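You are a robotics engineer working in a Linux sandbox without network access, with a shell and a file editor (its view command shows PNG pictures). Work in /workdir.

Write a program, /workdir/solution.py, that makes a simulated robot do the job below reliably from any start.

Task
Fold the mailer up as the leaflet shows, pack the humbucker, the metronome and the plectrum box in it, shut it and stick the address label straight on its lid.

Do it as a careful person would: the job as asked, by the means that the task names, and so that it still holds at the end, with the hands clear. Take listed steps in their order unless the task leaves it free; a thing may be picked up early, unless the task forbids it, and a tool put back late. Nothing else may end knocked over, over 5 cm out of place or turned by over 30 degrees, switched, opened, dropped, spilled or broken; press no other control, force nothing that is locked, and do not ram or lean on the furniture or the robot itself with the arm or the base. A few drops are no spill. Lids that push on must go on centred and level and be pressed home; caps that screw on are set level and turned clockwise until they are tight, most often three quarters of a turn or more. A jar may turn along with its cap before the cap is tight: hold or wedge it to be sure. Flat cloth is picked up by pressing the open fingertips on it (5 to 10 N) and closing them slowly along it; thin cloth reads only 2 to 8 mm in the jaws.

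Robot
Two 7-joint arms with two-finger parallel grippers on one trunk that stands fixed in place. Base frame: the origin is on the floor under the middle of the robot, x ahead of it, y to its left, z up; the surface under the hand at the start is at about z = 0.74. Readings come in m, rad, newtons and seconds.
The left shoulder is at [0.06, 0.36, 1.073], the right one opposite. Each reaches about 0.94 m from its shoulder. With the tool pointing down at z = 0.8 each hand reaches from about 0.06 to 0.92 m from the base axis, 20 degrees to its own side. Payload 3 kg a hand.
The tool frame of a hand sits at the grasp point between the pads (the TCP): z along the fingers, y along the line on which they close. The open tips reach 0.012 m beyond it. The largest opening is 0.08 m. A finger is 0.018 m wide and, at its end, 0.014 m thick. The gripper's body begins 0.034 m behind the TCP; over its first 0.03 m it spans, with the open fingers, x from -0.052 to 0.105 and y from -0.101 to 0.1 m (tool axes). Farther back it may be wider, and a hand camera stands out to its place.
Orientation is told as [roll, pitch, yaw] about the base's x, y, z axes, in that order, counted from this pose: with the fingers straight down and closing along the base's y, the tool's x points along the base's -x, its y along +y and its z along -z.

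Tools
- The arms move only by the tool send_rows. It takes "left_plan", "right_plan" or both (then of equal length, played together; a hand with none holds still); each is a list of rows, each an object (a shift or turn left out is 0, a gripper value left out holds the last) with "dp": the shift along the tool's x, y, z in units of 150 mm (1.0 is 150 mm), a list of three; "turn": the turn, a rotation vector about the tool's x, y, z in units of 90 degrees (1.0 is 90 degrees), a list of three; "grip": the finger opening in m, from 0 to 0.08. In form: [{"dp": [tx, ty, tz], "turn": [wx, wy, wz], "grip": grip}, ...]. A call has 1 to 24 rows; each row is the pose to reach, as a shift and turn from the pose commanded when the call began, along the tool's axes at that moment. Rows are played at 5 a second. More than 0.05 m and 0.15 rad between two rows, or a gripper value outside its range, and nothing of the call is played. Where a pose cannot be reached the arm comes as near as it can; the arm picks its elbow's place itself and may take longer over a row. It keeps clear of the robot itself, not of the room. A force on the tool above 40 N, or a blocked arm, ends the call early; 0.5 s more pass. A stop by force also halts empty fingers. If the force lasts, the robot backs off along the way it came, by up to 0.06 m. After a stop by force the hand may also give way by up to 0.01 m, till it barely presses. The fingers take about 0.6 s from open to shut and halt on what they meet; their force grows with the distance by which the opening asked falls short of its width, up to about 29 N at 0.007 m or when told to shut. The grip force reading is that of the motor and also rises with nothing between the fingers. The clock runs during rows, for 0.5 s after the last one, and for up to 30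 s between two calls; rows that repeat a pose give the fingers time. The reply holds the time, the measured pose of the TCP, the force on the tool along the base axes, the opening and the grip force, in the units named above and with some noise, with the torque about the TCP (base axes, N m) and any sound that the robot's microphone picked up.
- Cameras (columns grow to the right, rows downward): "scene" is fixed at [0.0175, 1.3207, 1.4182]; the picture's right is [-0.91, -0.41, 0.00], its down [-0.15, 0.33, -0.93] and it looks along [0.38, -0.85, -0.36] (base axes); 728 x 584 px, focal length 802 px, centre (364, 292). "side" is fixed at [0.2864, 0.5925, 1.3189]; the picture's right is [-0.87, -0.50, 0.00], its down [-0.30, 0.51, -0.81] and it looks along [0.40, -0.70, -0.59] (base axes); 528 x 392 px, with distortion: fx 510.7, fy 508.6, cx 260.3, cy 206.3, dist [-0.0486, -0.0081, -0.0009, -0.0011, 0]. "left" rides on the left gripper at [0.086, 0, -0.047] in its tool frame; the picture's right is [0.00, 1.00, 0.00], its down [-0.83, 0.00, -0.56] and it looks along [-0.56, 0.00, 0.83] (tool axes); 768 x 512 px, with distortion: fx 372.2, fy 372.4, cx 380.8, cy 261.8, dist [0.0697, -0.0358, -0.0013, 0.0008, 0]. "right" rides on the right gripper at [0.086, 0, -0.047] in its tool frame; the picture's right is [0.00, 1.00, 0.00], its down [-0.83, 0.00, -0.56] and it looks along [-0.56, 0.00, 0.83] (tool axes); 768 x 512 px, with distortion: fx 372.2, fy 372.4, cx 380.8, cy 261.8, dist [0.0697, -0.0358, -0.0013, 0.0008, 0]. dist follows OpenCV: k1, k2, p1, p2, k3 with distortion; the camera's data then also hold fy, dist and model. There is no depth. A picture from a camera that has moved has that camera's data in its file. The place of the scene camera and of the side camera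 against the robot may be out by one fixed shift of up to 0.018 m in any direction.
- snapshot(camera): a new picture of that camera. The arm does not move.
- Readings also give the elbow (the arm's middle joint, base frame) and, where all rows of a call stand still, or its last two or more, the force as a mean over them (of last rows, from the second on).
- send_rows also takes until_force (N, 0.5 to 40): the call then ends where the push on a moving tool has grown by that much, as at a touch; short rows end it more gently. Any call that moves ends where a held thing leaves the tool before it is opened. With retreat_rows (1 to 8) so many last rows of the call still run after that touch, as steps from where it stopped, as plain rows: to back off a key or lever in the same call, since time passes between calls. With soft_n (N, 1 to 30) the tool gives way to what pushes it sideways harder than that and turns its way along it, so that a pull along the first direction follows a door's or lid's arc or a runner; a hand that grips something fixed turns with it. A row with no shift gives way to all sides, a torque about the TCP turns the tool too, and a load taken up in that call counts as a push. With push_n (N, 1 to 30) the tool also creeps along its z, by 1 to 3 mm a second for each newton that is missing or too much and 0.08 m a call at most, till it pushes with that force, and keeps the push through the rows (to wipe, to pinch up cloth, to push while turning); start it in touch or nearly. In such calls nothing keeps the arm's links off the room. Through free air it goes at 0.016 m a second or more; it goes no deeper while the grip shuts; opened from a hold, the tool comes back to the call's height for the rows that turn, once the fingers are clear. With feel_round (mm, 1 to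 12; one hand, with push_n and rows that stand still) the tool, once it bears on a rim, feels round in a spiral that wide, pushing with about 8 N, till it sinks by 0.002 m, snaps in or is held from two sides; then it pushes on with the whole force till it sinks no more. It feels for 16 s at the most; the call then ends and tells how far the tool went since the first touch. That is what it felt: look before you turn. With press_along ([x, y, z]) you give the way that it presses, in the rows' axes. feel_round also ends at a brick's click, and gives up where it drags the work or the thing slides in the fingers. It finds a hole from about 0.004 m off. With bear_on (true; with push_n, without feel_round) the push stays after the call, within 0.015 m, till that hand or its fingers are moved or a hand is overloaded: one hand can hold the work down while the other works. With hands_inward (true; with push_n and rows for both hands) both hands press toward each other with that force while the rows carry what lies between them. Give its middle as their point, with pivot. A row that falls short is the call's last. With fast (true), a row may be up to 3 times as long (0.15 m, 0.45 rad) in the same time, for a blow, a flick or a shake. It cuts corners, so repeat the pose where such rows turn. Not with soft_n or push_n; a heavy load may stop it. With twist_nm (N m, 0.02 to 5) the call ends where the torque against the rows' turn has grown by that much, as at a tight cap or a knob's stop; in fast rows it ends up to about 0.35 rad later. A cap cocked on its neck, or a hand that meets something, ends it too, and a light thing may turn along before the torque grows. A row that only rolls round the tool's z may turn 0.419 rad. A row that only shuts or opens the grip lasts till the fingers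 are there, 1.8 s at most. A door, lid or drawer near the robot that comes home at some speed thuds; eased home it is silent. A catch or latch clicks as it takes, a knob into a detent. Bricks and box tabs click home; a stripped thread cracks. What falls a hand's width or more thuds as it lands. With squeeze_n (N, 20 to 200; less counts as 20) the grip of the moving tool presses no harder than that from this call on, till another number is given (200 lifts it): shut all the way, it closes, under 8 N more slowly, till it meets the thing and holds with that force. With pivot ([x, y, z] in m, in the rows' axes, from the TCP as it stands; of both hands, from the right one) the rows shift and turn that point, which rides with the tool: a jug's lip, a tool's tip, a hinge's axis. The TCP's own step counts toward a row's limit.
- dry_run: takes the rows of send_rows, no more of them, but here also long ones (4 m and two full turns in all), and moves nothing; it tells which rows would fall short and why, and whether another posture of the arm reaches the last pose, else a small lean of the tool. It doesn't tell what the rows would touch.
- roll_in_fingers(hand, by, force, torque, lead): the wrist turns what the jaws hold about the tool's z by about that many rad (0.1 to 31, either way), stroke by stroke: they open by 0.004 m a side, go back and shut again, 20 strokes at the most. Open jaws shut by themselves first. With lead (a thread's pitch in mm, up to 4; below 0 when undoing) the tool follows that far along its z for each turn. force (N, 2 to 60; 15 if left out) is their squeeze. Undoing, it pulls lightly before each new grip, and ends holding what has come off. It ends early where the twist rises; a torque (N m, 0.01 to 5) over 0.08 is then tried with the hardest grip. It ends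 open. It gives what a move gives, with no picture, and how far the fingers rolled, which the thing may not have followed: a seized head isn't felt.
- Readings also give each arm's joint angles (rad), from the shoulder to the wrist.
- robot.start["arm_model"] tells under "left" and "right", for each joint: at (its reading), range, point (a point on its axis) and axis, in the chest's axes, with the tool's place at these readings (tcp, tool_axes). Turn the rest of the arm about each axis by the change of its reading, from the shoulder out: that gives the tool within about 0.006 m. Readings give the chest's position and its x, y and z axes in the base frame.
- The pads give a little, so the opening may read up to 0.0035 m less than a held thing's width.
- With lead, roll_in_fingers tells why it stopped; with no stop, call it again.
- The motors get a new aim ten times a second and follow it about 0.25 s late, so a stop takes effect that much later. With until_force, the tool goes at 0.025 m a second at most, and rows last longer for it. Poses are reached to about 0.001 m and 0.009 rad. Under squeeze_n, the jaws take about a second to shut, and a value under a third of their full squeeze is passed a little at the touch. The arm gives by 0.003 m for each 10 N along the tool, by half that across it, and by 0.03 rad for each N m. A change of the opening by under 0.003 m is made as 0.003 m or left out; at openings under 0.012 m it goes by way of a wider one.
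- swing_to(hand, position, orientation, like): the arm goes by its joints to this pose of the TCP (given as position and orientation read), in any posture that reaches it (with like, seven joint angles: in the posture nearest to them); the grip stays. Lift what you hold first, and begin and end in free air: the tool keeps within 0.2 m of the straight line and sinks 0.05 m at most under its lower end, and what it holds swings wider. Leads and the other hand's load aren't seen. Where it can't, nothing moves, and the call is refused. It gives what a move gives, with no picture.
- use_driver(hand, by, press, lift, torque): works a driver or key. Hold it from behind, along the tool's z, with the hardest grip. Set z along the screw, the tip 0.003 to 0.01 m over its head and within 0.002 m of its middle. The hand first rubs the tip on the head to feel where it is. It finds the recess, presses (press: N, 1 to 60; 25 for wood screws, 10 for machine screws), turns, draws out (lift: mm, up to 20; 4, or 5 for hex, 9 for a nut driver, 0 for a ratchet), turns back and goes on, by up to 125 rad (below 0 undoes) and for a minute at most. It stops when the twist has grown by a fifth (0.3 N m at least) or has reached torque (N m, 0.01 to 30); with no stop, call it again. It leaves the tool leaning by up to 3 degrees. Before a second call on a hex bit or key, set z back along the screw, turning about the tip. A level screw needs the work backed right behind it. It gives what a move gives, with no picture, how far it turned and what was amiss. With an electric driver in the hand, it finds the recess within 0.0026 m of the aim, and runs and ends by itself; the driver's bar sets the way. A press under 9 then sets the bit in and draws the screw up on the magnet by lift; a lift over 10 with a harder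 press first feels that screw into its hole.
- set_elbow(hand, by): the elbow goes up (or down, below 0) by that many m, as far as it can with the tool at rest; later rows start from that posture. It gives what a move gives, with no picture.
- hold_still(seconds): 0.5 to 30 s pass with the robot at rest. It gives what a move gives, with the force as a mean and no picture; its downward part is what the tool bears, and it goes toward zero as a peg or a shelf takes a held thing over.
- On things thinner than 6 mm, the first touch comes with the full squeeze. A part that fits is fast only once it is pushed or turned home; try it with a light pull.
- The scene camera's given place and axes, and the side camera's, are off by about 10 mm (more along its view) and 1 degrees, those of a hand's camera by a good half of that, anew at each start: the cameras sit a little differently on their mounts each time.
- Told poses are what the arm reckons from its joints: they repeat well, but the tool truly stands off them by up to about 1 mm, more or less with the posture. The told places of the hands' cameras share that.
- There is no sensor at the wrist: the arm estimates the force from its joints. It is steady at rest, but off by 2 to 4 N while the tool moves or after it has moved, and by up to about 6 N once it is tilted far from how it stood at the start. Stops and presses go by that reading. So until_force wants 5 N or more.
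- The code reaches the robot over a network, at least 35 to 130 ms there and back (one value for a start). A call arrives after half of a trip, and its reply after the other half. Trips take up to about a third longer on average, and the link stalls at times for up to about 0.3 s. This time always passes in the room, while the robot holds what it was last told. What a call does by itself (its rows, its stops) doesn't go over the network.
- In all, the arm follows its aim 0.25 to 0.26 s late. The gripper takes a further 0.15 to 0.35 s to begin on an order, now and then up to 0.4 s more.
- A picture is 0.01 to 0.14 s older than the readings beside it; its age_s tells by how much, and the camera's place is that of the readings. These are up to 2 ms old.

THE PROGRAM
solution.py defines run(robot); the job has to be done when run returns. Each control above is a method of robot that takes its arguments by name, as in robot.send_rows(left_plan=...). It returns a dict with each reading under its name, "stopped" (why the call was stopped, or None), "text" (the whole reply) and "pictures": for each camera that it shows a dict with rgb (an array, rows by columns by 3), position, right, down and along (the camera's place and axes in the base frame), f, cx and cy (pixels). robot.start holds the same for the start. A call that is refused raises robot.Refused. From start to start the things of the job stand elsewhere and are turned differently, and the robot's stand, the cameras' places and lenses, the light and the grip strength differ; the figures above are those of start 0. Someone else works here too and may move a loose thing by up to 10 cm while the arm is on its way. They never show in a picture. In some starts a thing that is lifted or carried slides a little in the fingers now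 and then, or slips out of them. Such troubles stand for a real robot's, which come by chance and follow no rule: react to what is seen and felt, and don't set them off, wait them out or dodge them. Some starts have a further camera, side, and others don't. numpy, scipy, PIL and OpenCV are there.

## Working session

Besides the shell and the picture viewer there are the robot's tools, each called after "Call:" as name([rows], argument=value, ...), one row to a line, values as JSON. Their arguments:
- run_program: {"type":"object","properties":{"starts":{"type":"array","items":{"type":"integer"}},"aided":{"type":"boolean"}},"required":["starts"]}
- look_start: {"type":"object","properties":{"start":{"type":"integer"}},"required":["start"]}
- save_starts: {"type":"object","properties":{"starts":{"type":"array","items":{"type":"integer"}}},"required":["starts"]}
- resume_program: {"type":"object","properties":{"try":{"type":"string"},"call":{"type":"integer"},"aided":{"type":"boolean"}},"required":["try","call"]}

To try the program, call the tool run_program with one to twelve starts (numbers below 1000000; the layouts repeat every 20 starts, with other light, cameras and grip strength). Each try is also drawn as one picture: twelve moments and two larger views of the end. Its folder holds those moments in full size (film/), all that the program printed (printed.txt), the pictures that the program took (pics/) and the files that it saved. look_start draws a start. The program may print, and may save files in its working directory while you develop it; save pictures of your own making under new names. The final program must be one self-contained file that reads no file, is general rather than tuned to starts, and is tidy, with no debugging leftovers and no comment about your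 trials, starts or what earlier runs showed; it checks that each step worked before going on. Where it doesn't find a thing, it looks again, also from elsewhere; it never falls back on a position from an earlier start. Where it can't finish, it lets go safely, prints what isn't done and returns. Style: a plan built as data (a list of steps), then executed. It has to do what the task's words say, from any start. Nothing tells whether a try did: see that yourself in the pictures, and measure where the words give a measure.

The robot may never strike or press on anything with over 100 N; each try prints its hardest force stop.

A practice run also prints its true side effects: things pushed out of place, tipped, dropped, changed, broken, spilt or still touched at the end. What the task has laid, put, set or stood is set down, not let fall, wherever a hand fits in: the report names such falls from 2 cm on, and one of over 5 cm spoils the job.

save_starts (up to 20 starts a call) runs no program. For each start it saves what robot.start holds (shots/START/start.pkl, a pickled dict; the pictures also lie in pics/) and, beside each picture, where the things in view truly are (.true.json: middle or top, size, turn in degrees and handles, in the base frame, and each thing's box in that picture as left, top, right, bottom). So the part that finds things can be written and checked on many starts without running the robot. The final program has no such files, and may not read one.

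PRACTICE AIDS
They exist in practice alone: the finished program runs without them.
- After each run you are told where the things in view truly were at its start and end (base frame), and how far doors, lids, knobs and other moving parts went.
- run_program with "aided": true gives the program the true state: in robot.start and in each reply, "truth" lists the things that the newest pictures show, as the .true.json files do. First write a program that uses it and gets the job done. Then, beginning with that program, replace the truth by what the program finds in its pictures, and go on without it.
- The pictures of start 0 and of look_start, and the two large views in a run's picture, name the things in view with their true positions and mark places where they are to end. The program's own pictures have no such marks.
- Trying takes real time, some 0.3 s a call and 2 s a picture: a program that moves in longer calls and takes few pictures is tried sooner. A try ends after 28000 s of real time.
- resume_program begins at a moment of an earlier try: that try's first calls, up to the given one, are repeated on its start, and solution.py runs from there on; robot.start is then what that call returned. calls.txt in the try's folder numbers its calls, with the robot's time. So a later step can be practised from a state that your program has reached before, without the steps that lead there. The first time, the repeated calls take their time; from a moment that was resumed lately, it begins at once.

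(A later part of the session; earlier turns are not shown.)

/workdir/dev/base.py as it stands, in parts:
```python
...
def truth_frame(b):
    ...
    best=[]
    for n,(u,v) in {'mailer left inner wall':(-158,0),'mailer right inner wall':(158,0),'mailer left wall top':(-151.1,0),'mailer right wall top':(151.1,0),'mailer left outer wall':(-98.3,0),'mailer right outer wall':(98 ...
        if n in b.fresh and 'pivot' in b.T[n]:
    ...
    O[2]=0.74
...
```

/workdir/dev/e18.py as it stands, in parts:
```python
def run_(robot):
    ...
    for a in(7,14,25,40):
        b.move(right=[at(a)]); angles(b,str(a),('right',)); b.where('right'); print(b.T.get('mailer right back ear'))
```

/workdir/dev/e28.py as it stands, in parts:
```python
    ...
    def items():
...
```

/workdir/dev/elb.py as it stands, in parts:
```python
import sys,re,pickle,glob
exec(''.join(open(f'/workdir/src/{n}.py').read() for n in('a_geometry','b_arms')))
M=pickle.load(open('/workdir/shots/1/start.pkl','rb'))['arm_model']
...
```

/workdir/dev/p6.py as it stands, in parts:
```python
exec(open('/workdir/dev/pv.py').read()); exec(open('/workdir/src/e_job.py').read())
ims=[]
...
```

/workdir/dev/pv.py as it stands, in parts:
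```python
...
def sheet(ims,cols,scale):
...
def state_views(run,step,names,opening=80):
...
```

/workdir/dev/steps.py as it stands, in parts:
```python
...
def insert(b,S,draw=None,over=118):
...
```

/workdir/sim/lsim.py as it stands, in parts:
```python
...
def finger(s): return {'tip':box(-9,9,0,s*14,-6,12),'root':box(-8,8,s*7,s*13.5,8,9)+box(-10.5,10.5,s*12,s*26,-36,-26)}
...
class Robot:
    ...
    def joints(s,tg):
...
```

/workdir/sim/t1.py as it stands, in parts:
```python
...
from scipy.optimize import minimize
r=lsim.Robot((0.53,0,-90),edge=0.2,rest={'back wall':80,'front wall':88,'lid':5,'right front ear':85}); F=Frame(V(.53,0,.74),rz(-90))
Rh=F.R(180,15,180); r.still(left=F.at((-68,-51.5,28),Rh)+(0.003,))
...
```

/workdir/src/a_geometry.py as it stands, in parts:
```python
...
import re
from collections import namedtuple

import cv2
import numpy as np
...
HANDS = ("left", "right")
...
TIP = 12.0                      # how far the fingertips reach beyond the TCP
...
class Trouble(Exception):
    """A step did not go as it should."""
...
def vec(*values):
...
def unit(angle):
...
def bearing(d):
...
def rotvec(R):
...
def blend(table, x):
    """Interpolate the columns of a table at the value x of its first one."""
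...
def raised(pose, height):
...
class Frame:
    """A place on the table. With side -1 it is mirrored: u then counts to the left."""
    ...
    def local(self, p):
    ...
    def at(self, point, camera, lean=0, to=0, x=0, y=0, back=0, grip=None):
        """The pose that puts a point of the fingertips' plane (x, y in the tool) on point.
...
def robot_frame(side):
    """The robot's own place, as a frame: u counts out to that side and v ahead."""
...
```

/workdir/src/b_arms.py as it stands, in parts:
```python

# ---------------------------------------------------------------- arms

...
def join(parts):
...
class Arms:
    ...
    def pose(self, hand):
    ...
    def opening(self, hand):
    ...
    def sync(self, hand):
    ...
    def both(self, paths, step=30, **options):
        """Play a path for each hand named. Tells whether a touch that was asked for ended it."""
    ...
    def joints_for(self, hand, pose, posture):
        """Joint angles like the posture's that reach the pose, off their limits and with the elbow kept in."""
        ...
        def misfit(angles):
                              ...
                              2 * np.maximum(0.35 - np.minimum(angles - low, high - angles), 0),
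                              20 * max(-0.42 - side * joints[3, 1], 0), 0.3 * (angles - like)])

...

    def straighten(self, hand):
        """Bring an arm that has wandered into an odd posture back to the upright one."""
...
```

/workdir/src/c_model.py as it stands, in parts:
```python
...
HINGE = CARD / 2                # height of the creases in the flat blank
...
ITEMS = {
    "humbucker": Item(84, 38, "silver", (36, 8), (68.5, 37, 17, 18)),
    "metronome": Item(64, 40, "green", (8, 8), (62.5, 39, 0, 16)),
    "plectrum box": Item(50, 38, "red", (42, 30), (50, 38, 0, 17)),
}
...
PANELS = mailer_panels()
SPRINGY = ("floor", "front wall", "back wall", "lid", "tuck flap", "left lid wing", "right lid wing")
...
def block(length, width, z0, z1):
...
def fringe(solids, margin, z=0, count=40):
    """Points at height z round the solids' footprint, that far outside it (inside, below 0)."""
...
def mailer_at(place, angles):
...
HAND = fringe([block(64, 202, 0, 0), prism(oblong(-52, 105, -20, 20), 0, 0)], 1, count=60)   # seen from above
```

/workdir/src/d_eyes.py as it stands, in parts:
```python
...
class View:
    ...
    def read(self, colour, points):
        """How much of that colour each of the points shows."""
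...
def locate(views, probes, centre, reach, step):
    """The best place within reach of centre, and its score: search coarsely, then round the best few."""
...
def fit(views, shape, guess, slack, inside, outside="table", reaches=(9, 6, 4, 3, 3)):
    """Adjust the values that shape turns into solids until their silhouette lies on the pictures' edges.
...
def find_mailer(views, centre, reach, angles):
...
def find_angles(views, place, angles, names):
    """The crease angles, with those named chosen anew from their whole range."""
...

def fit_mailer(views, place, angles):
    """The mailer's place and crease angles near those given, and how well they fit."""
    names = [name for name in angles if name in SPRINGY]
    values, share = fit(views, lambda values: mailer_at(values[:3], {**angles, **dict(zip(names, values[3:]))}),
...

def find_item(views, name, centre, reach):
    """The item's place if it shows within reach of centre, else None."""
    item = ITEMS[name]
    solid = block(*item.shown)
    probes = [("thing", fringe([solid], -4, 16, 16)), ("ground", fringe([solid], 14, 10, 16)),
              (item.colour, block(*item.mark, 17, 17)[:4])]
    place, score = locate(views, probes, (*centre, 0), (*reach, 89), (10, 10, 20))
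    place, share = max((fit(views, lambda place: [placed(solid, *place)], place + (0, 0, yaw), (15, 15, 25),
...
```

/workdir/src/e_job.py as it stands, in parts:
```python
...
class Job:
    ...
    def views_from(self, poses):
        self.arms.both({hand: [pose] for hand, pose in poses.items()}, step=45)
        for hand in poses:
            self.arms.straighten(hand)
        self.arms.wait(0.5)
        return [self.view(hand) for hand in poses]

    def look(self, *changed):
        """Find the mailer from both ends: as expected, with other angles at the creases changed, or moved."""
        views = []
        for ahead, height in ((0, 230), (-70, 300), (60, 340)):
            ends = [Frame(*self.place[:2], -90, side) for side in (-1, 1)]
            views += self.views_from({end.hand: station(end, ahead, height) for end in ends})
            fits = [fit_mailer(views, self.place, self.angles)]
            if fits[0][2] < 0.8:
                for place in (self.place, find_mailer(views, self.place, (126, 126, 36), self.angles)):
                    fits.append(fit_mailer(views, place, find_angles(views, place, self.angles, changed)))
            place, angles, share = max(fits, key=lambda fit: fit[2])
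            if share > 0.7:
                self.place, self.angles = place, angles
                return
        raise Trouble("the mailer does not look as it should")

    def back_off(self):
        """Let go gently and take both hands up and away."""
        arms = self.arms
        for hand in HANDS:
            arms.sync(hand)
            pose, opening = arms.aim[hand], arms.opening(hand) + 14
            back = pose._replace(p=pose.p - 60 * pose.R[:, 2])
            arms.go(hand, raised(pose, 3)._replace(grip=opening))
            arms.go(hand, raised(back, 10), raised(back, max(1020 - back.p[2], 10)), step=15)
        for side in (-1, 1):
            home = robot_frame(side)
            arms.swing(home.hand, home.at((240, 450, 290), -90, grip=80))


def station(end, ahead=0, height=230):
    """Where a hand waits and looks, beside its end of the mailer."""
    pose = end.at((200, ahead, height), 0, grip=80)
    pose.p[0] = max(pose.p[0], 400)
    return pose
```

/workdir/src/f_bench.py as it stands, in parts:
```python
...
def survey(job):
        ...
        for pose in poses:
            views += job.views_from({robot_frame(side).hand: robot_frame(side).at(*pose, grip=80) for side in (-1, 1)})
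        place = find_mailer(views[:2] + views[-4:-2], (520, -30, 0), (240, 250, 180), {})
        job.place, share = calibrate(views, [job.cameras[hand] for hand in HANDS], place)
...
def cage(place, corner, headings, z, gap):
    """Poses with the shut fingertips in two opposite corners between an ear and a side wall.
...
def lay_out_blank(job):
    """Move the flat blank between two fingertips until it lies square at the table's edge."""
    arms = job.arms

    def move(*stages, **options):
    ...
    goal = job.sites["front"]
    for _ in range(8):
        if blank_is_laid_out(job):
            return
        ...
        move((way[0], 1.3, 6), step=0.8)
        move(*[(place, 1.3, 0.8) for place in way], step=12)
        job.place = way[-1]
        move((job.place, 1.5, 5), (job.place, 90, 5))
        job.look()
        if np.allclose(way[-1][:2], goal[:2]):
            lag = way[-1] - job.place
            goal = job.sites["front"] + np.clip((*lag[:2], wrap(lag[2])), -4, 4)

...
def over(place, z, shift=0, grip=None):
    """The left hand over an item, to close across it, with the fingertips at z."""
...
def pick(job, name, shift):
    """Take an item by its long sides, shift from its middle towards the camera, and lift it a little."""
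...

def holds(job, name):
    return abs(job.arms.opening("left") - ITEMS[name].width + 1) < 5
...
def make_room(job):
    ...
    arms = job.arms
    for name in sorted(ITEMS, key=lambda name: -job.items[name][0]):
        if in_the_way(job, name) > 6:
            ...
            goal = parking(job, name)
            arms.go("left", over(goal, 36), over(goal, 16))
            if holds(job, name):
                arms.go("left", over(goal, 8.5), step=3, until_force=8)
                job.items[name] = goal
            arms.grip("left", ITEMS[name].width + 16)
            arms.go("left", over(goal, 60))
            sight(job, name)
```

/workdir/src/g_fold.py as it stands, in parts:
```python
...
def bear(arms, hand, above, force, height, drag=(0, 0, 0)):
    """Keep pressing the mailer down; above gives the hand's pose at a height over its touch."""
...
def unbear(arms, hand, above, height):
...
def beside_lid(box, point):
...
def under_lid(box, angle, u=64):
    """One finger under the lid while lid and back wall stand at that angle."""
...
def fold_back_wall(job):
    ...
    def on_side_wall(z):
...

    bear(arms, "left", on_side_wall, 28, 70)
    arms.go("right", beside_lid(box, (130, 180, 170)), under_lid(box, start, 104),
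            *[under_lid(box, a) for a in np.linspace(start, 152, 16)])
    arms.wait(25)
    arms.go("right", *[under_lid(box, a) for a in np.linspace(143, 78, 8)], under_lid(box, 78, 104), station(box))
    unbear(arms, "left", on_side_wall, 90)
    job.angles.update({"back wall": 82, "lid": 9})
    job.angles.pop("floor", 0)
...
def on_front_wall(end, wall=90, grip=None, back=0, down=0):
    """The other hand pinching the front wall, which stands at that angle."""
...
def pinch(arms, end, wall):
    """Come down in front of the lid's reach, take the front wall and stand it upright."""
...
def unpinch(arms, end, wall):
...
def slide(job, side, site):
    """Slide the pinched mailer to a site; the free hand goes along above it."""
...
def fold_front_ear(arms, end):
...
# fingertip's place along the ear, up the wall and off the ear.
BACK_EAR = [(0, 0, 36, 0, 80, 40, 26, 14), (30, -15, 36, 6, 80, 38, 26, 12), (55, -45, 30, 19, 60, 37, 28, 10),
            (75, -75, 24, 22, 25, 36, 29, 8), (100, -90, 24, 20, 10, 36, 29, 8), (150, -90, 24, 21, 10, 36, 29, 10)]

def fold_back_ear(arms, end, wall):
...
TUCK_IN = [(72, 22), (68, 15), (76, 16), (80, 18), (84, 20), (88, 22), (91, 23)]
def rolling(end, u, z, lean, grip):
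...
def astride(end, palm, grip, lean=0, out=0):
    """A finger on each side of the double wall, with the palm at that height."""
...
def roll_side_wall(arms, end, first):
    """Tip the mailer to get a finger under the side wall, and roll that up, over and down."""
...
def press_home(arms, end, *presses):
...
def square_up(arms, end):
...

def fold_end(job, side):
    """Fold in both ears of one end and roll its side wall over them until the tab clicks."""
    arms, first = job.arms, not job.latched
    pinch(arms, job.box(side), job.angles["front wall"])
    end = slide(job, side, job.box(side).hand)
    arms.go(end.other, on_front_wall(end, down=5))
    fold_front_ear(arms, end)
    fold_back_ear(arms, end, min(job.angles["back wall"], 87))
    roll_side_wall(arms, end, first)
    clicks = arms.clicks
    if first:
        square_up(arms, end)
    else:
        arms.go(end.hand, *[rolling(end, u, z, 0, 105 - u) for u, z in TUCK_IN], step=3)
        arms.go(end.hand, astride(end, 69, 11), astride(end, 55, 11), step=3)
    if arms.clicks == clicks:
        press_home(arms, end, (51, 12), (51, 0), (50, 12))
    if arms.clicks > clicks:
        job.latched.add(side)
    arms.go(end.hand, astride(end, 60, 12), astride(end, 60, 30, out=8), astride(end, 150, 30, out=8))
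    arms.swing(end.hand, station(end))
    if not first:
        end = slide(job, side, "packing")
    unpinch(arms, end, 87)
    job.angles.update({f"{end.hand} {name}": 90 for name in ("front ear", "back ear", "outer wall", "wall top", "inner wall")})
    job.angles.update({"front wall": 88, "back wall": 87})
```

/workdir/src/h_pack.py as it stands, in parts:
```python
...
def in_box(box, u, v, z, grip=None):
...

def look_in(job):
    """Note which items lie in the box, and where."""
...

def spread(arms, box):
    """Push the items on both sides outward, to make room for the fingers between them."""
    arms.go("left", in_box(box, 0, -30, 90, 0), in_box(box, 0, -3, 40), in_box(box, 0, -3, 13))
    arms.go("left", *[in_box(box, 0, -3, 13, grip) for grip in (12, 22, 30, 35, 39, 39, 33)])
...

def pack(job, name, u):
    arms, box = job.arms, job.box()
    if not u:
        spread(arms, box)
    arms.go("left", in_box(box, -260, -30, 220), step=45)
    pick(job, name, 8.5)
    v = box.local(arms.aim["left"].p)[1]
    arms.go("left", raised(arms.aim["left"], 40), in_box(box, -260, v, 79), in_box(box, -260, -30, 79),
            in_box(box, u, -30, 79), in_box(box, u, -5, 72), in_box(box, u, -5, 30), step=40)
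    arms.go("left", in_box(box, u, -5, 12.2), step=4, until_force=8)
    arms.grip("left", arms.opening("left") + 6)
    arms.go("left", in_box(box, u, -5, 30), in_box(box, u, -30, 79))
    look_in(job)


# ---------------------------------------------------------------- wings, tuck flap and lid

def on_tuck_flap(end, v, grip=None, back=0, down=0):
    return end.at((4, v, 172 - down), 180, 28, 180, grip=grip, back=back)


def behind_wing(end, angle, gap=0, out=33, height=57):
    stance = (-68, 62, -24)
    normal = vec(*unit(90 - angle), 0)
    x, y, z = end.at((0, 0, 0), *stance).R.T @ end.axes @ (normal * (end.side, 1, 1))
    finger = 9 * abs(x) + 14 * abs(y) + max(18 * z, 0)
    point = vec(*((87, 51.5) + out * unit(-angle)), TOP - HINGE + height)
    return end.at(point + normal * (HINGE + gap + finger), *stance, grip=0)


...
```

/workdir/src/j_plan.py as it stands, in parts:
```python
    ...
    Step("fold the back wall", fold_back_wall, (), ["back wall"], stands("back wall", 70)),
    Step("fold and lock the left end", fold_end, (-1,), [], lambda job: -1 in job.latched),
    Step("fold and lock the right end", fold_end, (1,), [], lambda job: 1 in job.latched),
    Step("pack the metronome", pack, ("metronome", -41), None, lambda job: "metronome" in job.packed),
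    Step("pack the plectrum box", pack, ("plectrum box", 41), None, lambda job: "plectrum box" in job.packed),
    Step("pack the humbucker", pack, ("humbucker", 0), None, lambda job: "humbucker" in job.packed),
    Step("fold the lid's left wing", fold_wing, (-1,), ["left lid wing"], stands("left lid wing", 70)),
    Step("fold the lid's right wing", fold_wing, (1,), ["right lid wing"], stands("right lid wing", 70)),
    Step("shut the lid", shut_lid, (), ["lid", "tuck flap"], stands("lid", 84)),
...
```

```bash
cd /workdir; cat > dev/clr.py <<'E'
"""clearance helpers"""
import sys,glob; sys.path.insert(0,'/workdir/sim'); import lsim
exec(''.join(open(f).read() for f in sorted(glob.glob('/workdir/src/[a-j]_*.py'))))
from scipy.spatial import ConvexHull
from scipy.optimize import nnls
np.set_printoptions(precision=1,suppress=True,linewidth=200)
def dist(A,B):
    D=(A[:,None]-B[None]).reshape(-1,3); w=nnls(np.vstack([D.T,np.full(len(D),1e4)]),[0,0,0,1e4],maxiter=5000)[0]; return np.linalg.norm(D.T@w)
def hand_parts(pose,grip):
    P={k:np.array(v,float) for k,v in lsim.HAND.items()}
    for s in(1,-1):
        for k,v in lsim.finger(s).items(): P[k+str(s)]=np.array(v,float)+(0,s*grip/2,0)
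    return {k:v@pose.R.T+pose.p for k,v in P.items()}
def gaps(pose,grip,place,angles,panels,skip=()):
    S=dict(zip(PANELS,mailer_at(place,angles))); H=hand_parts(pose,grip)
    return {p:min((round(dist(v,S[p]),1),k) for k,v in H.items() if k not in skip) for p in panels}
E
cat > /tmp/t.py <<'E'
exec(open('/workdir/dev/clr.py').read())
class Rec:
    def __init__(s): s.P=[]
    def go(s,h,*p,**k): s.P+=p
    def swing(s,h,p,*a): s.P.append(p)
    def wait(s,t): pass
place=(510,120,-90); end=Frame(*place,1)
def path(wall=87):
    a=Rec(); fold_back_ear(a,end,wall); return a.P
for bw,l in((88,6),(88,0),(82,8)):
  print(bw,l)
  for i,p in enumerate(path(min(bw,87))[2:-1]):
    print('  ',i,gaps(p,p.grip,place,{'back wall':bw,'lid':l,'front wall':90},['right lid wing','lid','tuck flap','front wall','right outer wall']))
E
python3 /tmp/t.py | sed "s/np.float64//g"
```

```text
88 6
   0 {'right lid wing': ((14.9), 'body'), 'lid': ((48.9), 'tip1'), 'tuck flap': ((85.5), 'body'), 'front wall': ((89.5), 'body'), 'right outer wall': ((25.2), 'tip1')}
   1 {'right lid wing': ((14.8), 'body'), 'lid': ((46.3), 'tip1'), 'tuck flap': ((78.8), 'box'), 'front wall': ((71.5), 'body'), 'right outer wall': ((19.2), 'tip1')}
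   2 {'right lid wing': ((14.7), 'body'), 'lid': ((45.2), 'tip1'), 'tuck flap': ((76.9), 'box'), 'front wall': ((61.6), 'body'), 'right outer wall': ((19.3), 'tip1')}
   3 {'right lid wing': ((14.0), 'box'), 'lid': ((42.3), 'tip1'), 'tuck flap': ((73.1), 'box'), 'front wall': ((40.2), 'body'), 'right outer wall': ((20.9), 'tip1')}
   4 {'right lid wing': ((4.3), 'box'), 'lid': ((38.1), 'tip1'), 'tuck flap': ((63.1), 'body'), 'front wall': ((14.6), 'body'), 'right outer wall': ((19.4), 'tip-1')}
   5 {'right lid wing': ((4.2), 'box'), 'lid': ((31.1), 'body'), 'tuck flap': ((45.7), 'body'), 'front wall': ((25.3), 'body'), 'right outer wall': ((12.0), 'tip-1')}
   6 {'right lid wing': ((3.8), 'box'), 'lid': ((23.5), 'body'), 'tuck flap': ((31.9), 'body'), 'front wall': ((28.0), 'body'), 'right outer wall': ((14.1), 'tip-1')}
   7 {'right lid wing': ((3.2), 'box'), 'lid': ((22.1), 'box'), 'tuck flap': ((31.9), 'body'), 'front wall': ((26.0), 'body'), 'right outer wall': ((14.1), 'tip-1')}
   8 {'right lid wing': ((0.5), 'box'), 'lid': ((13.2), 'box'), 'tuck flap': ((29.8), 'body'), 'front wall': ((22.8), 'cam'), 'right outer wall': ((13.9), 'tip-1')}
   9 {'right lid wing': ((0.0), 'box'), 'lid': ((5.1), 'box'), 'tuck flap': ((25.9), 'body'), 'front wall': ((16.6), 'cam'), 'right outer wall': ((13.6), 'tip-1')}
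   10 {'right lid wing': ((3.8), 'box'), 'lid': ((23.5), 'body'), 'tuck flap': ((31.9), 'body'), 'front wall': ((28.0), 'body'), 'right outer wall': ((14.1), 'tip-1')}
   11 {'right lid wing': ((4.2), 'box'), 'lid': ((29.9), 'body'), 'tuck flap': ((44.0), 'body'), 'front wall': ((26.0), 'body'), 'right outer wall': ((12.2), 'tip-1')}
   12 {'right lid wing': ((10.6), 'box'), 'lid': ((33.1), 'body'), 'tuck flap': ((45.0), 'body'), 'front wall': ((27.6), 'body'), 'right outer wall': ((14.0), 'tip-1')}
   13 {'right lid wing': ((50.2), 'tip1'), 'lid': ((61.4), 'body'), 'tuck flap': ((60.1), 'body'), 'front wall': ((68.8), 'tip1'), 'right outer wall': ((79.3), 'tip-1')}
88 0
   0 {'right lid wing': ((15.0), 'body'), 'lid': ((48.8), 'tip1'), 'tuck flap': ((79.9), 'box'), 'front wall': ((89.5), 'body'), 'right outer wall': ((25.2), 'tip1')}
   1 {'right lid wing': ((15.5), 'body'), 'lid': ((46.4), 'tip1'), 'tuck flap': ((74.5), 'box'), 'front wall': ((71.5), 'body'), 'right outer wall': ((19.2), 'tip1')}
   2 {'right lid wing': ((15.9), 'body'), 'lid': ((45.2), 'tip1'), 'tuck flap': ((73.8), 'box'), 'front wall': ((61.6), 'body'), 'right outer wall': ((19.3), 'tip1')}
   3 {'right lid wing': ((9.9), 'box'), 'lid': ((42.3), 'tip1'), 'tuck flap': ((72.0), 'box'), 'front wall': ((40.2), 'body'), 'right outer wall': ((20.9), 'tip1')}
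   4 {'right lid wing': ((6.9), 'box'), 'lid': ((38.1), 'tip1'), 'tuck flap': ((69.0), 'box'), 'front wall': ((14.6), 'body'), 'right outer wall': ((19.4), 'tip-1')}
   5 {'right lid wing': ((9.3), 'box'), 'lid': ((34.3), 'tip1'), 'tuck flap': ((55.3), 'body'), 'front wall': ((25.3), 'body'), 'right outer wall': ((12.0), 'tip-1')}
   6 {'right lid wing': ((8.6), 'box'), 'lid': ((28.9), 'body'), 'tuck flap': ((41.8), 'body'), 'front wall': ((28.0), 'body'), 'right outer wall': ((14.1), 'tip-1')}
   7 {'right lid wing': ((7.7), 'box'), 'lid': ((23.7), 'box'), 'tuck flap': ((41.7), 'body'), 'front wall': ((26.0), 'body'), 'right outer wall': ((14.1), 'tip-1')}
   8 {'right lid wing': ((4.6), 'box'), 'lid': ((14.9), 'box'), 'tuck flap': ((39.6), 'body'), 'front wall': ((22.8), 'cam'), 'right outer wall': ((13.9), 'tip-1')}
   9 {'right lid wing': ((0.0), 'box'), 'lid': ((6.0), 'box'), 'tuck flap': ((34.7), 'box'), 'front wall': ((16.6), 'cam'), 'right outer wall': ((13.6), 'tip-1')}
   10 {'right lid wing': ((8.6), 'box'), 'lid': ((28.9), 'body'), 'tuck flap': ((41.8), 'body'), 'front wall': ((28.0), 'body'), 'right outer wall': ((14.1), 'tip-1')}
   11 {'right lid wing': ((9.3), 'box'), 'lid': ((34.0), 'tip1'), 'tuck flap': ((53.6), 'body'), 'front wall': ((26.0), 'body'), 'right outer wall': ((12.2), 'tip-1')}
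   12 {'right lid wing': ((14.3), 'box'), 'lid': ((38.2), 'body'), 'tuck flap': ((54.6), 'body'), 'front wall': ((27.6), 'body'), 'right outer wall': ((14.0), 'tip-1')}
   13 {'right lid wing': ((54.9), 'tip1'), 'lid': ((71.2), 'body'), 'tuck flap': ((72.1), 'body'), 'front wall': ((68.8), 'tip1'), 'right outer wall': ((79.3), 'tip-1')}
82 8
   0 {'right lid wing': ((15.4), 'body'), 'lid': ((48.4), 'tip1'), 'tuck flap': ((80.5), 'box'), 'front wall': ((90.8), 'body'), 'right outer wall': ((25.7), 'tip1')}
   1 {'right lid wing': ((15.7), 'body'), 'lid': ((46.6), 'tip1'), 'tuck flap': ((74.6), 'box'), 'front wall': ((73.0), 'body'), 'right outer wall': ((18.8), 'tip1')}
   2 {'right lid wing': ((15.9), 'body'), 'lid': ((45.5), 'tip1'), 'tuck flap': ((73.4), 'box'), 'front wall': ((63.5), 'body'), 'right outer wall': ((19.8), 'tip1')}
   3 {'right lid wing': ((9.2), 'box'), 'lid': ((43.0), 'tip1'), 'tuck flap': ((71.1), 'box'), 'front wall': ((42.2), 'body'), 'right outer wall': ((22.3), 'tip1')}
   4 {'right lid wing': ((7.6), 'box'), 'lid': ((38.9), 'tip1'), 'tuck flap': ((67.5), 'box'), 'front wall': ((17.0), 'body'), 'right outer wall': ((21.0), 'tip-1')}
   5 {'right lid wing': ((10.2), 'box'), 'lid': ((35.2), 'tip1'), 'tuck flap': ((53.2), 'body'), 'front wall': ((29.2), 'body'), 'right outer wall': ((14.8), 'tip-1')}
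   6 {'right lid wing': ((9.7), 'box'), 'lid': ((29.8), 'body'), 'tuck flap': ((39.8), 'body'), 'front wall': ((32.0), 'body'), 'right outer wall': ((17.1), 'tip-1')}
   7 {'right lid wing': ((8.8), 'box'), 'lid': ((24.1), 'box'), 'tuck flap': ((39.7), 'body'), 'front wall': ((27.0), 'cam'), 'right outer wall': ((17.0), 'tip-1')}
   8 {'right lid wing': ((5.8), 'box'), 'lid': ((15.4), 'box'), 'tuck flap': ((37.7), 'body'), 'front wall': ((21.5), 'cam'), 'right outer wall': ((16.6), 'tip-1')}
   9 {'right lid wing': ((1.0), 'box'), 'lid': ((6.5), 'box'), 'tuck flap': ((33.0), 'box'), 'front wall': ((15.0), 'cam'), 'right outer wall': ((15.9), 'tip-1')}
   10 {'right lid wing': ((9.7), 'box'), 'lid': ((29.8), 'body'), 'tuck flap': ((39.8), 'body'), 'front wall': ((32.0), 'body'), 'right outer wall': ((17.1), 'tip-1')}
   11 {'right lid wing': ((10.2), 'box'), 'lid': ((34.8), 'tip1'), 'tuck flap': ((51.5), 'body'), 'front wall': ((29.9), 'body'), 'right outer wall': ((15.0), 'tip-1')}
   12 {'right lid wing': ((15.0), 'box'), 'lid': ((39.4), 'body'), 'tuck flap': ((52.6), 'body'), 'front wall': ((31.6), 'body'), 'right outer wall': ((16.6), 'tip-1')}
   13 {'right lid wing': ((55.9), 'tip1'), 'lid': ((71.0), 'body'), 'tuck flap': ((71.0), 'body'), 'front wall': ((71.7), 'tip1'), 'right outer wall': ((81.9), 'tip-1')}
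```

```bash
cd /workdir; cat > /tmp/t.py <<'E'
exec(open('/workdir/dev/clr.py').read())
from scipy.optimize import minimize
place=(510,120,-90); end=Frame(*place,1)
def behind(angle,row,wall=87):
    up, inward, outward = vec(0, *unit(wall)), vec(0, *unit(wall + 90)), vec(1, 0, 0)
    camera, lean_u, lean_v, grip, out, height, off = row
    c, s = unit(angle)
    point = (95, 51.5, HINGE) + (outward * c + inward * s) * out + up * height + (outward * s - inward * c) * off
    return end.at(point, camera, math.hypot(lean_u, lean_v), bearing((lean_u, -lean_v)), y=grip / 2 + 7, grip=grip)
other=hand_parts(on_front_wall(end),3)
def ev(angle,row):
    p=behind(angle,row); A={'back wall':88,'lid':7,'front wall':90,'right front ear':88,'right back ear':angle}
    g=gaps(p,p.grip,place,A,['right lid wing','lid','front wall','right outer wall','right inner wall','right front ear','floor'])
    g.update({'ear':gaps(p,p.grip,place,A,['right back ear'],skip=('tip1','root1'))['right back ear'],'touch':gaps(p,p.grip,place,A,['right back ear'])['right back ear']})
    H=hand_parts(p,p.grip); g['other']=min((round(dist(H[a],other[b])),a) for a in('body','cam','wrist') for b in('body','box','wrist'))
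    return g
sh=lambda g:' '.join(f"{k.replace('right ','')}:{v[0]}{v[1][:4]}" for k,v in g.items())
for angle in (30,45,55,63,75,82,100,115,130,145):
    row=blend(BACK_EAR,angle); print(angle,np.round(row,0),sh(ev(angle,row)))
print()
BACK_EAR = [(0, 0, 36, 0, 80, 40, 26, 14), (30, -15, 36, 12, 80, 38, 26, 12), (55, -45, 30, 26, 60, 37, 28, 10),
            (75, -75, 24, 28, 25, 36, 29, 8), (100, -90, 24, 27, 10, 36, 29, 8), (150, -90, 24, 28, 10, 36, 29, 10)]
for angle in (30,45,55,63,75,82,100,115,130,145):
    row=blend(BACK_EAR,angle); print(angle,np.round(row,0),sh(ev(angle,row)))
E
python3 /tmp/t.py | sed "s/np.float64//g"
```

```text
30 [-15.  36.   6.  80.  38.  26.  12.] lid wing:14.5body lid:45.2tip1 front wall:61.6body outer wall:19.3tip1 inner wall:24.7tip1 front ear:49.5body floor:40.9tip1 ear:35.2body touch:2.3root other:169body
45 [-33.  32.  14.  68.  37.  27.  11.] lid wing:13.9body lid:42.2tip1 front wall:40.2body outer wall:20.9tip1 inner wall:28.4tip1 front ear:33.3body floor:38.5tip1 ear:35.9body touch:1.6tip1 other:145body
55 [-45.  30.  19.  60.  37.  28.  10.] lid wing:8.1box lid:40.1tip1 front wall:23.2body outer wall:21.9tip1 inner wall:16.0cam front ear:22.1body floor:35.4tip1 ear:36.3body touch:1.0tip1 other:129body
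63 [-57.  28.  20.  46.  37.  28.   9.] lid wing:4.3box lid:38.1tip1 front wall:14.6body outer wall:19.4tip- inner wall:12.7tip- front ear:16.2body floor:31.9tip1 ear:36.8body touch:0.9tip1 other:114body
75 [-75.  24.  22.  25.  36.  29.   8.] lid wing:3.1box lid:32.6body front wall:23.3body outer wall:12.5tip- inner wall:12.2tip- front ear:15.6root floor:28.6tip1 ear:36.8tip- touch:0.0tip1 other:95body
82 [-79.  24.  21.  21.  36.  29.   8.] lid wing:3.3box lid:30.2body front wall:25.3body outer wall:12.0tip- inner wall:16.3tip- front ear:11.8root floor:27.6tip1 ear:32.6tip- touch:0.0tip1 other:90body
100 [-90.  24.  20.  10.  36.  29.   8.] lid wing:3.0box lid:22.5body front wall:28.0body outer wall:14.1tip- inner wall:16.5body front ear:8.8tip1 floor:23.8tip- ear:20.7tip- touch:0.0tip1 other:71body
115 [-90.  24.  20.  10.  36.  29.   9.] lid wing:2.4box lid:22.0body front wall:26.0body outer wall:14.1tip- inner wall:14.6body front ear:8.6tip1 floor:19.7tip- ear:17.5tip- touch:0.0tip1 other:62body
130 [-90.  24.  21.  10.  36.  29.   9.] lid wing:0.0box lid:13.1box front wall:22.8cam outer wall:13.9tip- inner wall:14.3body front ear:11.0tip- floor:16.1tip- ear:13.6tip- touch:0.0tip1 other:53body
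145 [-90.  24.  21.  10.  36.  29.  10.] lid wing:0.0box lid:5.1box front wall:16.6cam outer wall:13.6tip- inner wall:13.9body front ear:11.2body floor:13.6tip- ear:9.3tip- touch:0.0tip1 other:46body

30 [-15.  36.  12.  80.  38.  26.  12.] lid wing:16.1body lid:45.3tip1 front wall:54.9body outer wall:19.2tip1 inner wall:25.0tip1 front ear:43.1body floor:40.5tip1 ear:34.1body touch:1.0root other:167body
45 [-33.  32.  20.  68.  37.  27.  11.] lid wing:9.6box lid:42.4tip1 front wall:33.8body outer wall:21.1tip1 inner wall:26.9cam front ear:27.0body floor:38.0tip1 ear:34.7body touch:0.6root other:144body
55 [-45.  30.  26.  60.  37.  28.  10.] lid wing:9.1box lid:40.4tip1 front wall:16.6body outer wall:21.8tip1 inner wall:9.9cam front ear:15.1body floor:34.4tip1 ear:35.2body touch:0.6root other:128body
63 [-57.  28.  27.  46.  37.  28.   9.] lid wing:9.1box lid:38.3tip1 front wall:6.0body outer wall:21.6tip- inner wall:5.3cam front ear:7.7body floor:30.8tip1 ear:35.8body touch:0.7tip1 other:113body
75 [-75.  24.  28.  25.  36.  29.   8.] lid wing:10.9box lid:35.2tip1 front wall:16.5body outer wall:13.1tip- inner wall:12.8tip- front ear:12.7body floor:27.6tip1 ear:36.5body touch:0.0tip1 other:94body
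82 [-79.  24.  28.  21.  36.  29.   8.] lid wing:11.4box lid:34.4tip1 front wall:18.3body outer wall:12.2tip- inner wall:16.5tip- front ear:10.4root floor:26.7tip1 ear:32.6tip- touch:0.0tip1 other:88body
100 [-90.  24.  27.  10.  36.  29.   8.] lid wing:11.8box lid:31.1body front wall:20.4body outer wall:13.4tip- inner wall:12.2body front ear:7.3tip1 floor:22.9tip- ear:21.0tip- touch:0.0tip1 other:71body
115 [-90.  24.  27.  10.  36.  29.   9.] lid wing:11.0box lid:25.7box front wall:18.2body outer wall:13.3tip- inner wall:10.3body front ear:6.8tip1 floor:18.8tip- ear:17.8tip- touch:0.0tip1 other:62body
130 [-90.  24.  28.  10.  36.  29.   9.] lid wing:8.1box lid:17.2box front wall:18.3body outer wall:13.1tip- inner wall:9.9body front ear:5.7body floor:15.3tip- ear:13.8tip- touch:0.0tip1 other:54body
145 [-90.  24.  28.  10.  36.  29.  10.] lid wing:3.3box lid:8.4box front wall:18.7cam outer wall:12.9tip- inner wall:9.5body front ear:5.2body floor:12.9tip- ear:9.4tip- touch:0.0tip1 other:47body
```

```bash
cd /workdir; cp -r src dev/src_063; python3 - <<'E'
import re
def sub(f,a,b,n=1):
    p=f'/workdir/src/{f}.py'; s=open(p).read(); assert s.count(a)>=1,(f,a); open(p,'w').write(s.replace(a,b) if n==0 else s.replace(a,b,n))
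sub('b_arms','20 * max(-0.42 - side * joints[3, 1], 0)','30 * max(-0.385 - side * joints[3, 1], 0)')
s=open('src/b_arms.py').read(); i=s.index('    def straighten')
open('src/b_arms.py','w').write(s[:i]+'''    def travel(self, hand, pose):
        """Go to a pose high over the bench. Rows let the elbow wander, so wide turns are swung."""
        if np.linalg.norm(rotvec(self.aim[hand].R.T @ pose.R)) < 0.5:
            self.go(hand, pose, step=45)
            off = self.reading[hand + "_joint angles"] - self.joints_for(hand, pose, "upright")
            if self.reading[hand + "_elbow"][1] > -0.4 and np.abs(off).max() < 0.8:
                return
        self.swing(hand, pose)


''')
sub('e_job','''        self.arms.both({hand: [pose] for hand, pose in poses.items()}, step=45)
        for hand in poses:
            self.arms.straighten(hand)
''','''        for hand, pose in poses.items():
            self.arms.travel(hand, pose)
''')
s=open('src/e_job.py').read(); i=s.index('    def look('); j=s.index('def station')
open('src/e_job.py','w').write(s[:i]+'''    def look(self, *changed):
        """Find the mailer from both ends: as expected, with other angles at the creases changed, or moved."""
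        views = []
        for ahead, height, enough in ((0, 230, 0.8), (-70, 300, 0.77), (60, 340, 0.68)):
            ends = [Frame(*self.place[:2], -90, side) for side in (-1, 1)]
            views += self.views_from({end.hand: station(end, ahead, height) for end in ends})
            fits = [fit_mailer(views, self.place, self.angles, changed)]
            if fits[0][2] < 0.86:
                for place in (fits[0][0], find_mailer(views, self.place, (126, 126, 45), self.angles)):
                    fits.append(fit_mailer(views, place, find_angles(views, place, self.angles, changed), changed))
            place, angles, share = max(fits, key=lambda fit: fit[2])
            if share > enough:
                self.place, self.angles = place, angles
                return
        raise Trouble("the mailer does not look as it should")

    def back_off(self):
        """Let go gently and take both hands up and away, as far as each will go."""
        arms, homes = self.arms, {robot_frame(side).hand: robot_frame(side).at((240, 480, 290), -90) for side in (-1, 1)}
        for hand in HANDS:
            with suppress(Trouble):
                arms.sync(hand)
                pose = arms.aim[hand]
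                back = pose._replace(p=pose.p - 60 * pose.R[:, 2])
                arms.go(hand, raised(pose, 3)._replace(grip=arms.opening(hand) + 14))
                arms.go(hand, raised(back, 10), raised(back, max(980 - back.p[2], 10)), step=15)
        with suppress(Trouble):
            arms.both({hand: [arms.aim[hand]._replace(p=vec(arms.aim[hand].p[0], *homes[hand].p[1:]))] for hand in HANDS})
        for hand in HANDS:
            with suppress(Trouble):
                arms.swing(hand, homes[hand]._replace(grip=80))


'''+s[j:])
sub('a_geometry','from collections import namedtuple\n','from collections import namedtuple\nfrom contextlib import suppress\n')
sub('d_eyes','''def fit_mailer(views, place, angles):
    """The mailer's place and crease angles near those given, and how well they fit."""
    names = [name for name in angles if name in SPRINGY]''','''def fit_mailer(views, place, angles, changed):
    """The mailer's place and crease angles near those given, and how well they fit."""
    names = [name for name in angles if name in SPRINGY or name in changed]''')
# survey keeps moving both hands at once
sub('f_bench','''            views += job.views_from({robot_frame(side).hand: robot_frame(side).at(*pose, grip=80) for side in (-1, 1)})
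''','''            views += job.views_from({robot_frame(side).hand: robot_frame(side).at(*pose, grip=80) for side in (-1, 1)})
''')
sub('f_bench','''        move(*[(place, 1.3, 0.8) for place in way], step=12)
        job.place = way[-1]
        move((job.place, 1.5, 5), (job.place, 90, 5))
        job.look()
        if np.allclose(way[-1][:2], goal[:2]):
            lag = way[-1] - job.place
''','''        move(*[(place, 1.3, 0.8) for place in way], step=14, until_force=16)
        job.place = reached = min(way, key=lambda place: sum(
            np.linalg.norm(pose.p - arms.aim[hand].p) for hand, pose in cage(place, corner, headings, 1.3, 0.8).items()))
        move((reached, 1.5, 5), (reached, 120, 5))
        job.look()
        if np.allclose(reached[:2], goal[:2]):
            lag = reached - job.place
''')
sub('f_bench','for _ in range(8):\n        if blank_is','for _ in range(10):\n        if blank_is')
sub('g_fold','''    bear(arms, "left", on_side_wall, 28, 70)
''','''    arms.swing("left", on_side_wall(130), "lean out")
    bear(arms, "left", on_side_wall, 28, 70)
''')
sub('g_fold','under_lid(box, 78, 104), station(box))\n    unbear(arms, "left", on_side_wall, 90)','under_lid(box, 78, 104),\n            beside_lid(box, (170, 130, 220)))\n    unbear(arms, "left", on_side_wall, 140)')
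sub('g_fold','''BACK_EAR = [(0, 0, 36, 0, 80, 40, 26, 14), (30, -15, 36, 6, 80, 38, 26, 12), (55, -45, 30, 19, 60, 37, 28, 10),
            (75, -75, 24, 22, 25, 36, 29, 8), (100, -90, 24, 20, 10, 36, 29, 8), (150, -90, 24, 21, 10, 36, 29, 10)]''',
'''BACK_EAR = [(0, 0, 36, 0, 80, 40, 26, 14), (30, -15, 38, 14, 80, 38, 26, 12), (55, -50, 34, 27, 60, 37, 28, 10),
            (75, -78, 26, 29, 20, 36, 29, 8), (100, -90, 21, 28, 10, 36, 29, 8), (150, -90, 19, 29, 10, 36, 29, 10)]''')
s=open('src/g_fold.py').read(); i=s.index('def fold_end')
open('src/g_fold.py','w').write(s[:i]+'''def fold_end(job, side):
    """Fold in both ears of one end and roll its side wall over them until the tab clicks."""
    arms, first = job.arms, not job.latched
    pinch(arms, job.box(side), job.angles["front wall"])
    end = slide(job, side, job.box(side).hand)
    arms.go(end.other, on_front_wall(end, down=5))
    if end.hand + " back ear" not in job.angles:
        fold_front_ear(arms, end)
        fold_back_ear(arms, end, min(job.angles["back wall"], 87))
        job.angles.update({end.hand + " front ear": 90, end.hand + " back ear": 90})
    roll_side_wall(arms, end, first)
    clicks = arms.clicks
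    if first:
        square_up(arms, end)
    else:
        arms.go(end.hand, *[rolling(end, u, z, 0, 105 - u) for u, z in TUCK_IN], step=3)
        arms.go(end.hand, astride(end, 69, 11), astride(end, 55, 11), step=3)
    if arms.clicks == clicks:
        press_home(arms, end, (51, 12), (51, 0), (50, 12), (50, 0, 3), (49, 13), (49, 0, -2), (48, 12))
    if arms.clicks > clicks:
        job.latched.add(side)
        job.angles.update({"front wall": 88, "back wall": 87, **dict.fromkeys(side_wall(end.hand), 90)})
    arms.go(end.hand, astride(end, 60, 12), astride(end, 60, 30, out=8), astride(end, 115, 30, out=8),
            astride(end, 160, 30, out=60))
    arms.swing(end.hand, station(end))
    if len(job.latched) == 2:
        end = slide(job, side, "packing")
    unpinch(arms, end, 87)


def side_wall(hand):
    return [f"{hand} {part}" for part in ("outer wall", "wall top", "inner wall")]


''')
s=open('src/h_pack.py').read(); i=s.index('def look_in'); j=s.index('def spread'); k=s.index('def pack('); l=s.index('# ------',k)
open('src/h_pack.py','w').write(s[:i]+s[j:k]+'''def pack(job, name, u):
    """Carry an item low to the mailer, lift it over the side wall and set it down at u."""
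    arms, box = job.arms, job.box()
    arms.travel("left", in_box(box, -200, -30, 200))
    if not u:
        spread(arms, box)
    arms.go("left", in_box(box, -260, -30, 200), step=45)
    pick(job, name, 8.5)
    lifted = arms.aim["left"]
    _, v, z = box.local(lifted.p)
    way = [lifted, lifted._replace(p=box.point(-260, v, z)), in_box(box, -260, -30, 36), in_box(box, -170, -30, 36),
           in_box(box, -150, -30, 79), in_box(box, u, -30, 79), in_box(box, u, -5, 72)]
    for pose in way[1:]:
        arms.go("left", pose)
        if not holds(job, name):
            raise Trouble(f"the {name} slipped out of the fingers")
    arms.go("left", in_box(box, u, -5, 12.2), step=5, until_force=8)
    if box.local(arms.aim["left"].p)[2] > TIP + 22:
        arms.go("left", *way[::-1])
        put_down(job, name, lifted)
        raise Trouble(f"the {name} does not go in")
    arms.grip("left", arms.opening("left") + 6)
    arms.go("left", in_box(box, u, -5, 30), in_box(box, u, -30, 79))
    job.items[name] = vec(*box.point(u, 3.5, 0)[:2], box.yaw + 90)
    if lies_at(job.views_from({"left": in_box(box, 0, -50, 170, 80)}), name, job.items[name]):
        job.packed.add(name)


'''+s[l:])
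sub('h_pack','in_box(box, 0, -30, 90, 0), in_box(box, 0, -3, 40)','in_box(box, 0, -30, 130, 0), in_box(box, 0, -30, 90), in_box(box, 0, -3, 40)')
sub('f_bench','''def holds(job, name):''','''def put_down(job, name, lifted):
    """Lower the held item from where it hangs a little over the table, and let go."""
    arms = job.arms
    arms.go("left", lifted, raised(lifted, -10))
    arms.go("left", raised(lifted, -27.5), step=3, until_force=8)
    arms.grip("left", ITEMS[name].width + 16)
    arms.go("left", raised(lifted, 24))


def holds(job, name):''')
sub('f_bench','''    arms = job.arms
    for name in sorted(ITEMS''','''    for name in sorted(ITEMS''')
sub('f_bench','''            arms.go("left", over(goal, 36), over(goal, 16))
            if holds(job, name):
                arms.go("left", over(goal, 8.5), step=3, until_force=8)
                job.items[name] = goal
            arms.grip("left", ITEMS[name].width + 16)
            arms.go("left", over(goal, 60))
''','''            job.arms.go("left", over(goal, 36))
            if not holds(job, name):
                raise Trouble(f"the {name} slipped out of the fingers")
            job.items[name] = goal
            put_down(job, name, over(goal, 36))
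''')
sub('d_eyes','''def find_item(views, name, centre, reach):
    """The item's place if it shows within reach of centre, else None."""
    item = ITEMS[name]
    solid = block(*item.shown)
    probes = [("thing", fringe([solid], -4, 16, 16)), ("ground", fringe([solid], 14, 10, 16)),
              (item.colour, block(*item.mark, 17, 17)[:4])]
''','''def lies_at(views, name, place):
    """Whether something of the item's size lies close to that place."""
    return locate(views, [("thing", fringe([block(*ITEMS[name].shown)], -8, 19, 16))], place, (10, 10, 0), (5, 5, 5))[1] > 0.5


def find_item(views, name, centre, reach):
    """The item's place if it shows within reach of centre, else None."""
    item = ITEMS[name]
    solid = block(*item.shown)
    probes = [("thing", fringe([solid], -4, 16, 16)), ("ground", fringe([solid], 14, 10, 16)),
              (item.colour, block(*item.mark, 17, 17)[:4])]
''')
sub('j_plan','fold_end, (-1,), [],','fold_end, (-1,), side_wall("left"),')
sub('j_plan','fold_end, (1,), [],','fold_end, (1,), side_wall("right"),')
for n in('("metronome", -41), None','("plectrum box", 41), None','("humbucker", 0), None'): sub('j_plan',n,n.replace('None','["lid"]'))
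sub('j_plan','["left lid wing"]','["lid", "left lid wing"]'); sub('j_plan','["right lid wing"]','["lid", "right lid wing"]')
E
grep -n "straighten" src/*.py; ls runs/063_start1/pics | grep png | sed -n 20,80p | tr '\n' ' '
```

```text
078_right.png 087_left.png 088_right.png 106_left.png 107_right.png 129_left.png 130_right.png 148_left.png 149_right.png 230_left.png 231_right.png 294_left.png 295_right.png 300_left.png 313_left.png 318_left.png 331_left.png 339_left.png 378_left.png 379_right.png 382_left.png 383_right.png 409_left.png 410_right.png 413_left.png 414_right.png 458_left.png 459_right.png 463_left.png 464_right.png 508_left.png 509_right.png 552_left.png 553_right.png 
```

```bash
cd /workdir; cat > /tmp/t.py <<'E'
exec(open('/workdir/dev/pv.py').read())
st,V=state_views('063_start1',10,['331_left','339_left','300_left'])
ims=[]
for v in V:
    ims.append(v.picture['rgb'][...,::-1].copy()); c=np.zeros_like(ims[-1])
    for k,col in dict(table=(120,60,0),card=(40,100,150),thing=(90,90,90),silver=(255,255,255),green=(0,255,0),red=(0,0,255)).items(): c[v.colours[k]>.5]=col
    ims.append(c)
sheet(ims,2,.7)
for n,p in(('metronome',(524.7,99,0)),('plectrum box',(524.7,17,0)),('humbucker',(524.7,58,0))):
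    print(n,locate(V[:1],[("thing", fringe([block(*ITEMS[n].shown)], -8, 19, 16))],p,(10,10,0),(5,5,5)))
E
python3 /tmp/t.py
```

```text
metronome (array([531.9,  91. ,   1.2]), np.float64(0.9930693507194519))
plectrum box (array([523.9,  19.2,   1.2]), np.float64(0.9930693507194519))
humbucker (array([524.7,  70. ,  -2.8]), np.float64(0.4361386299133301))
```

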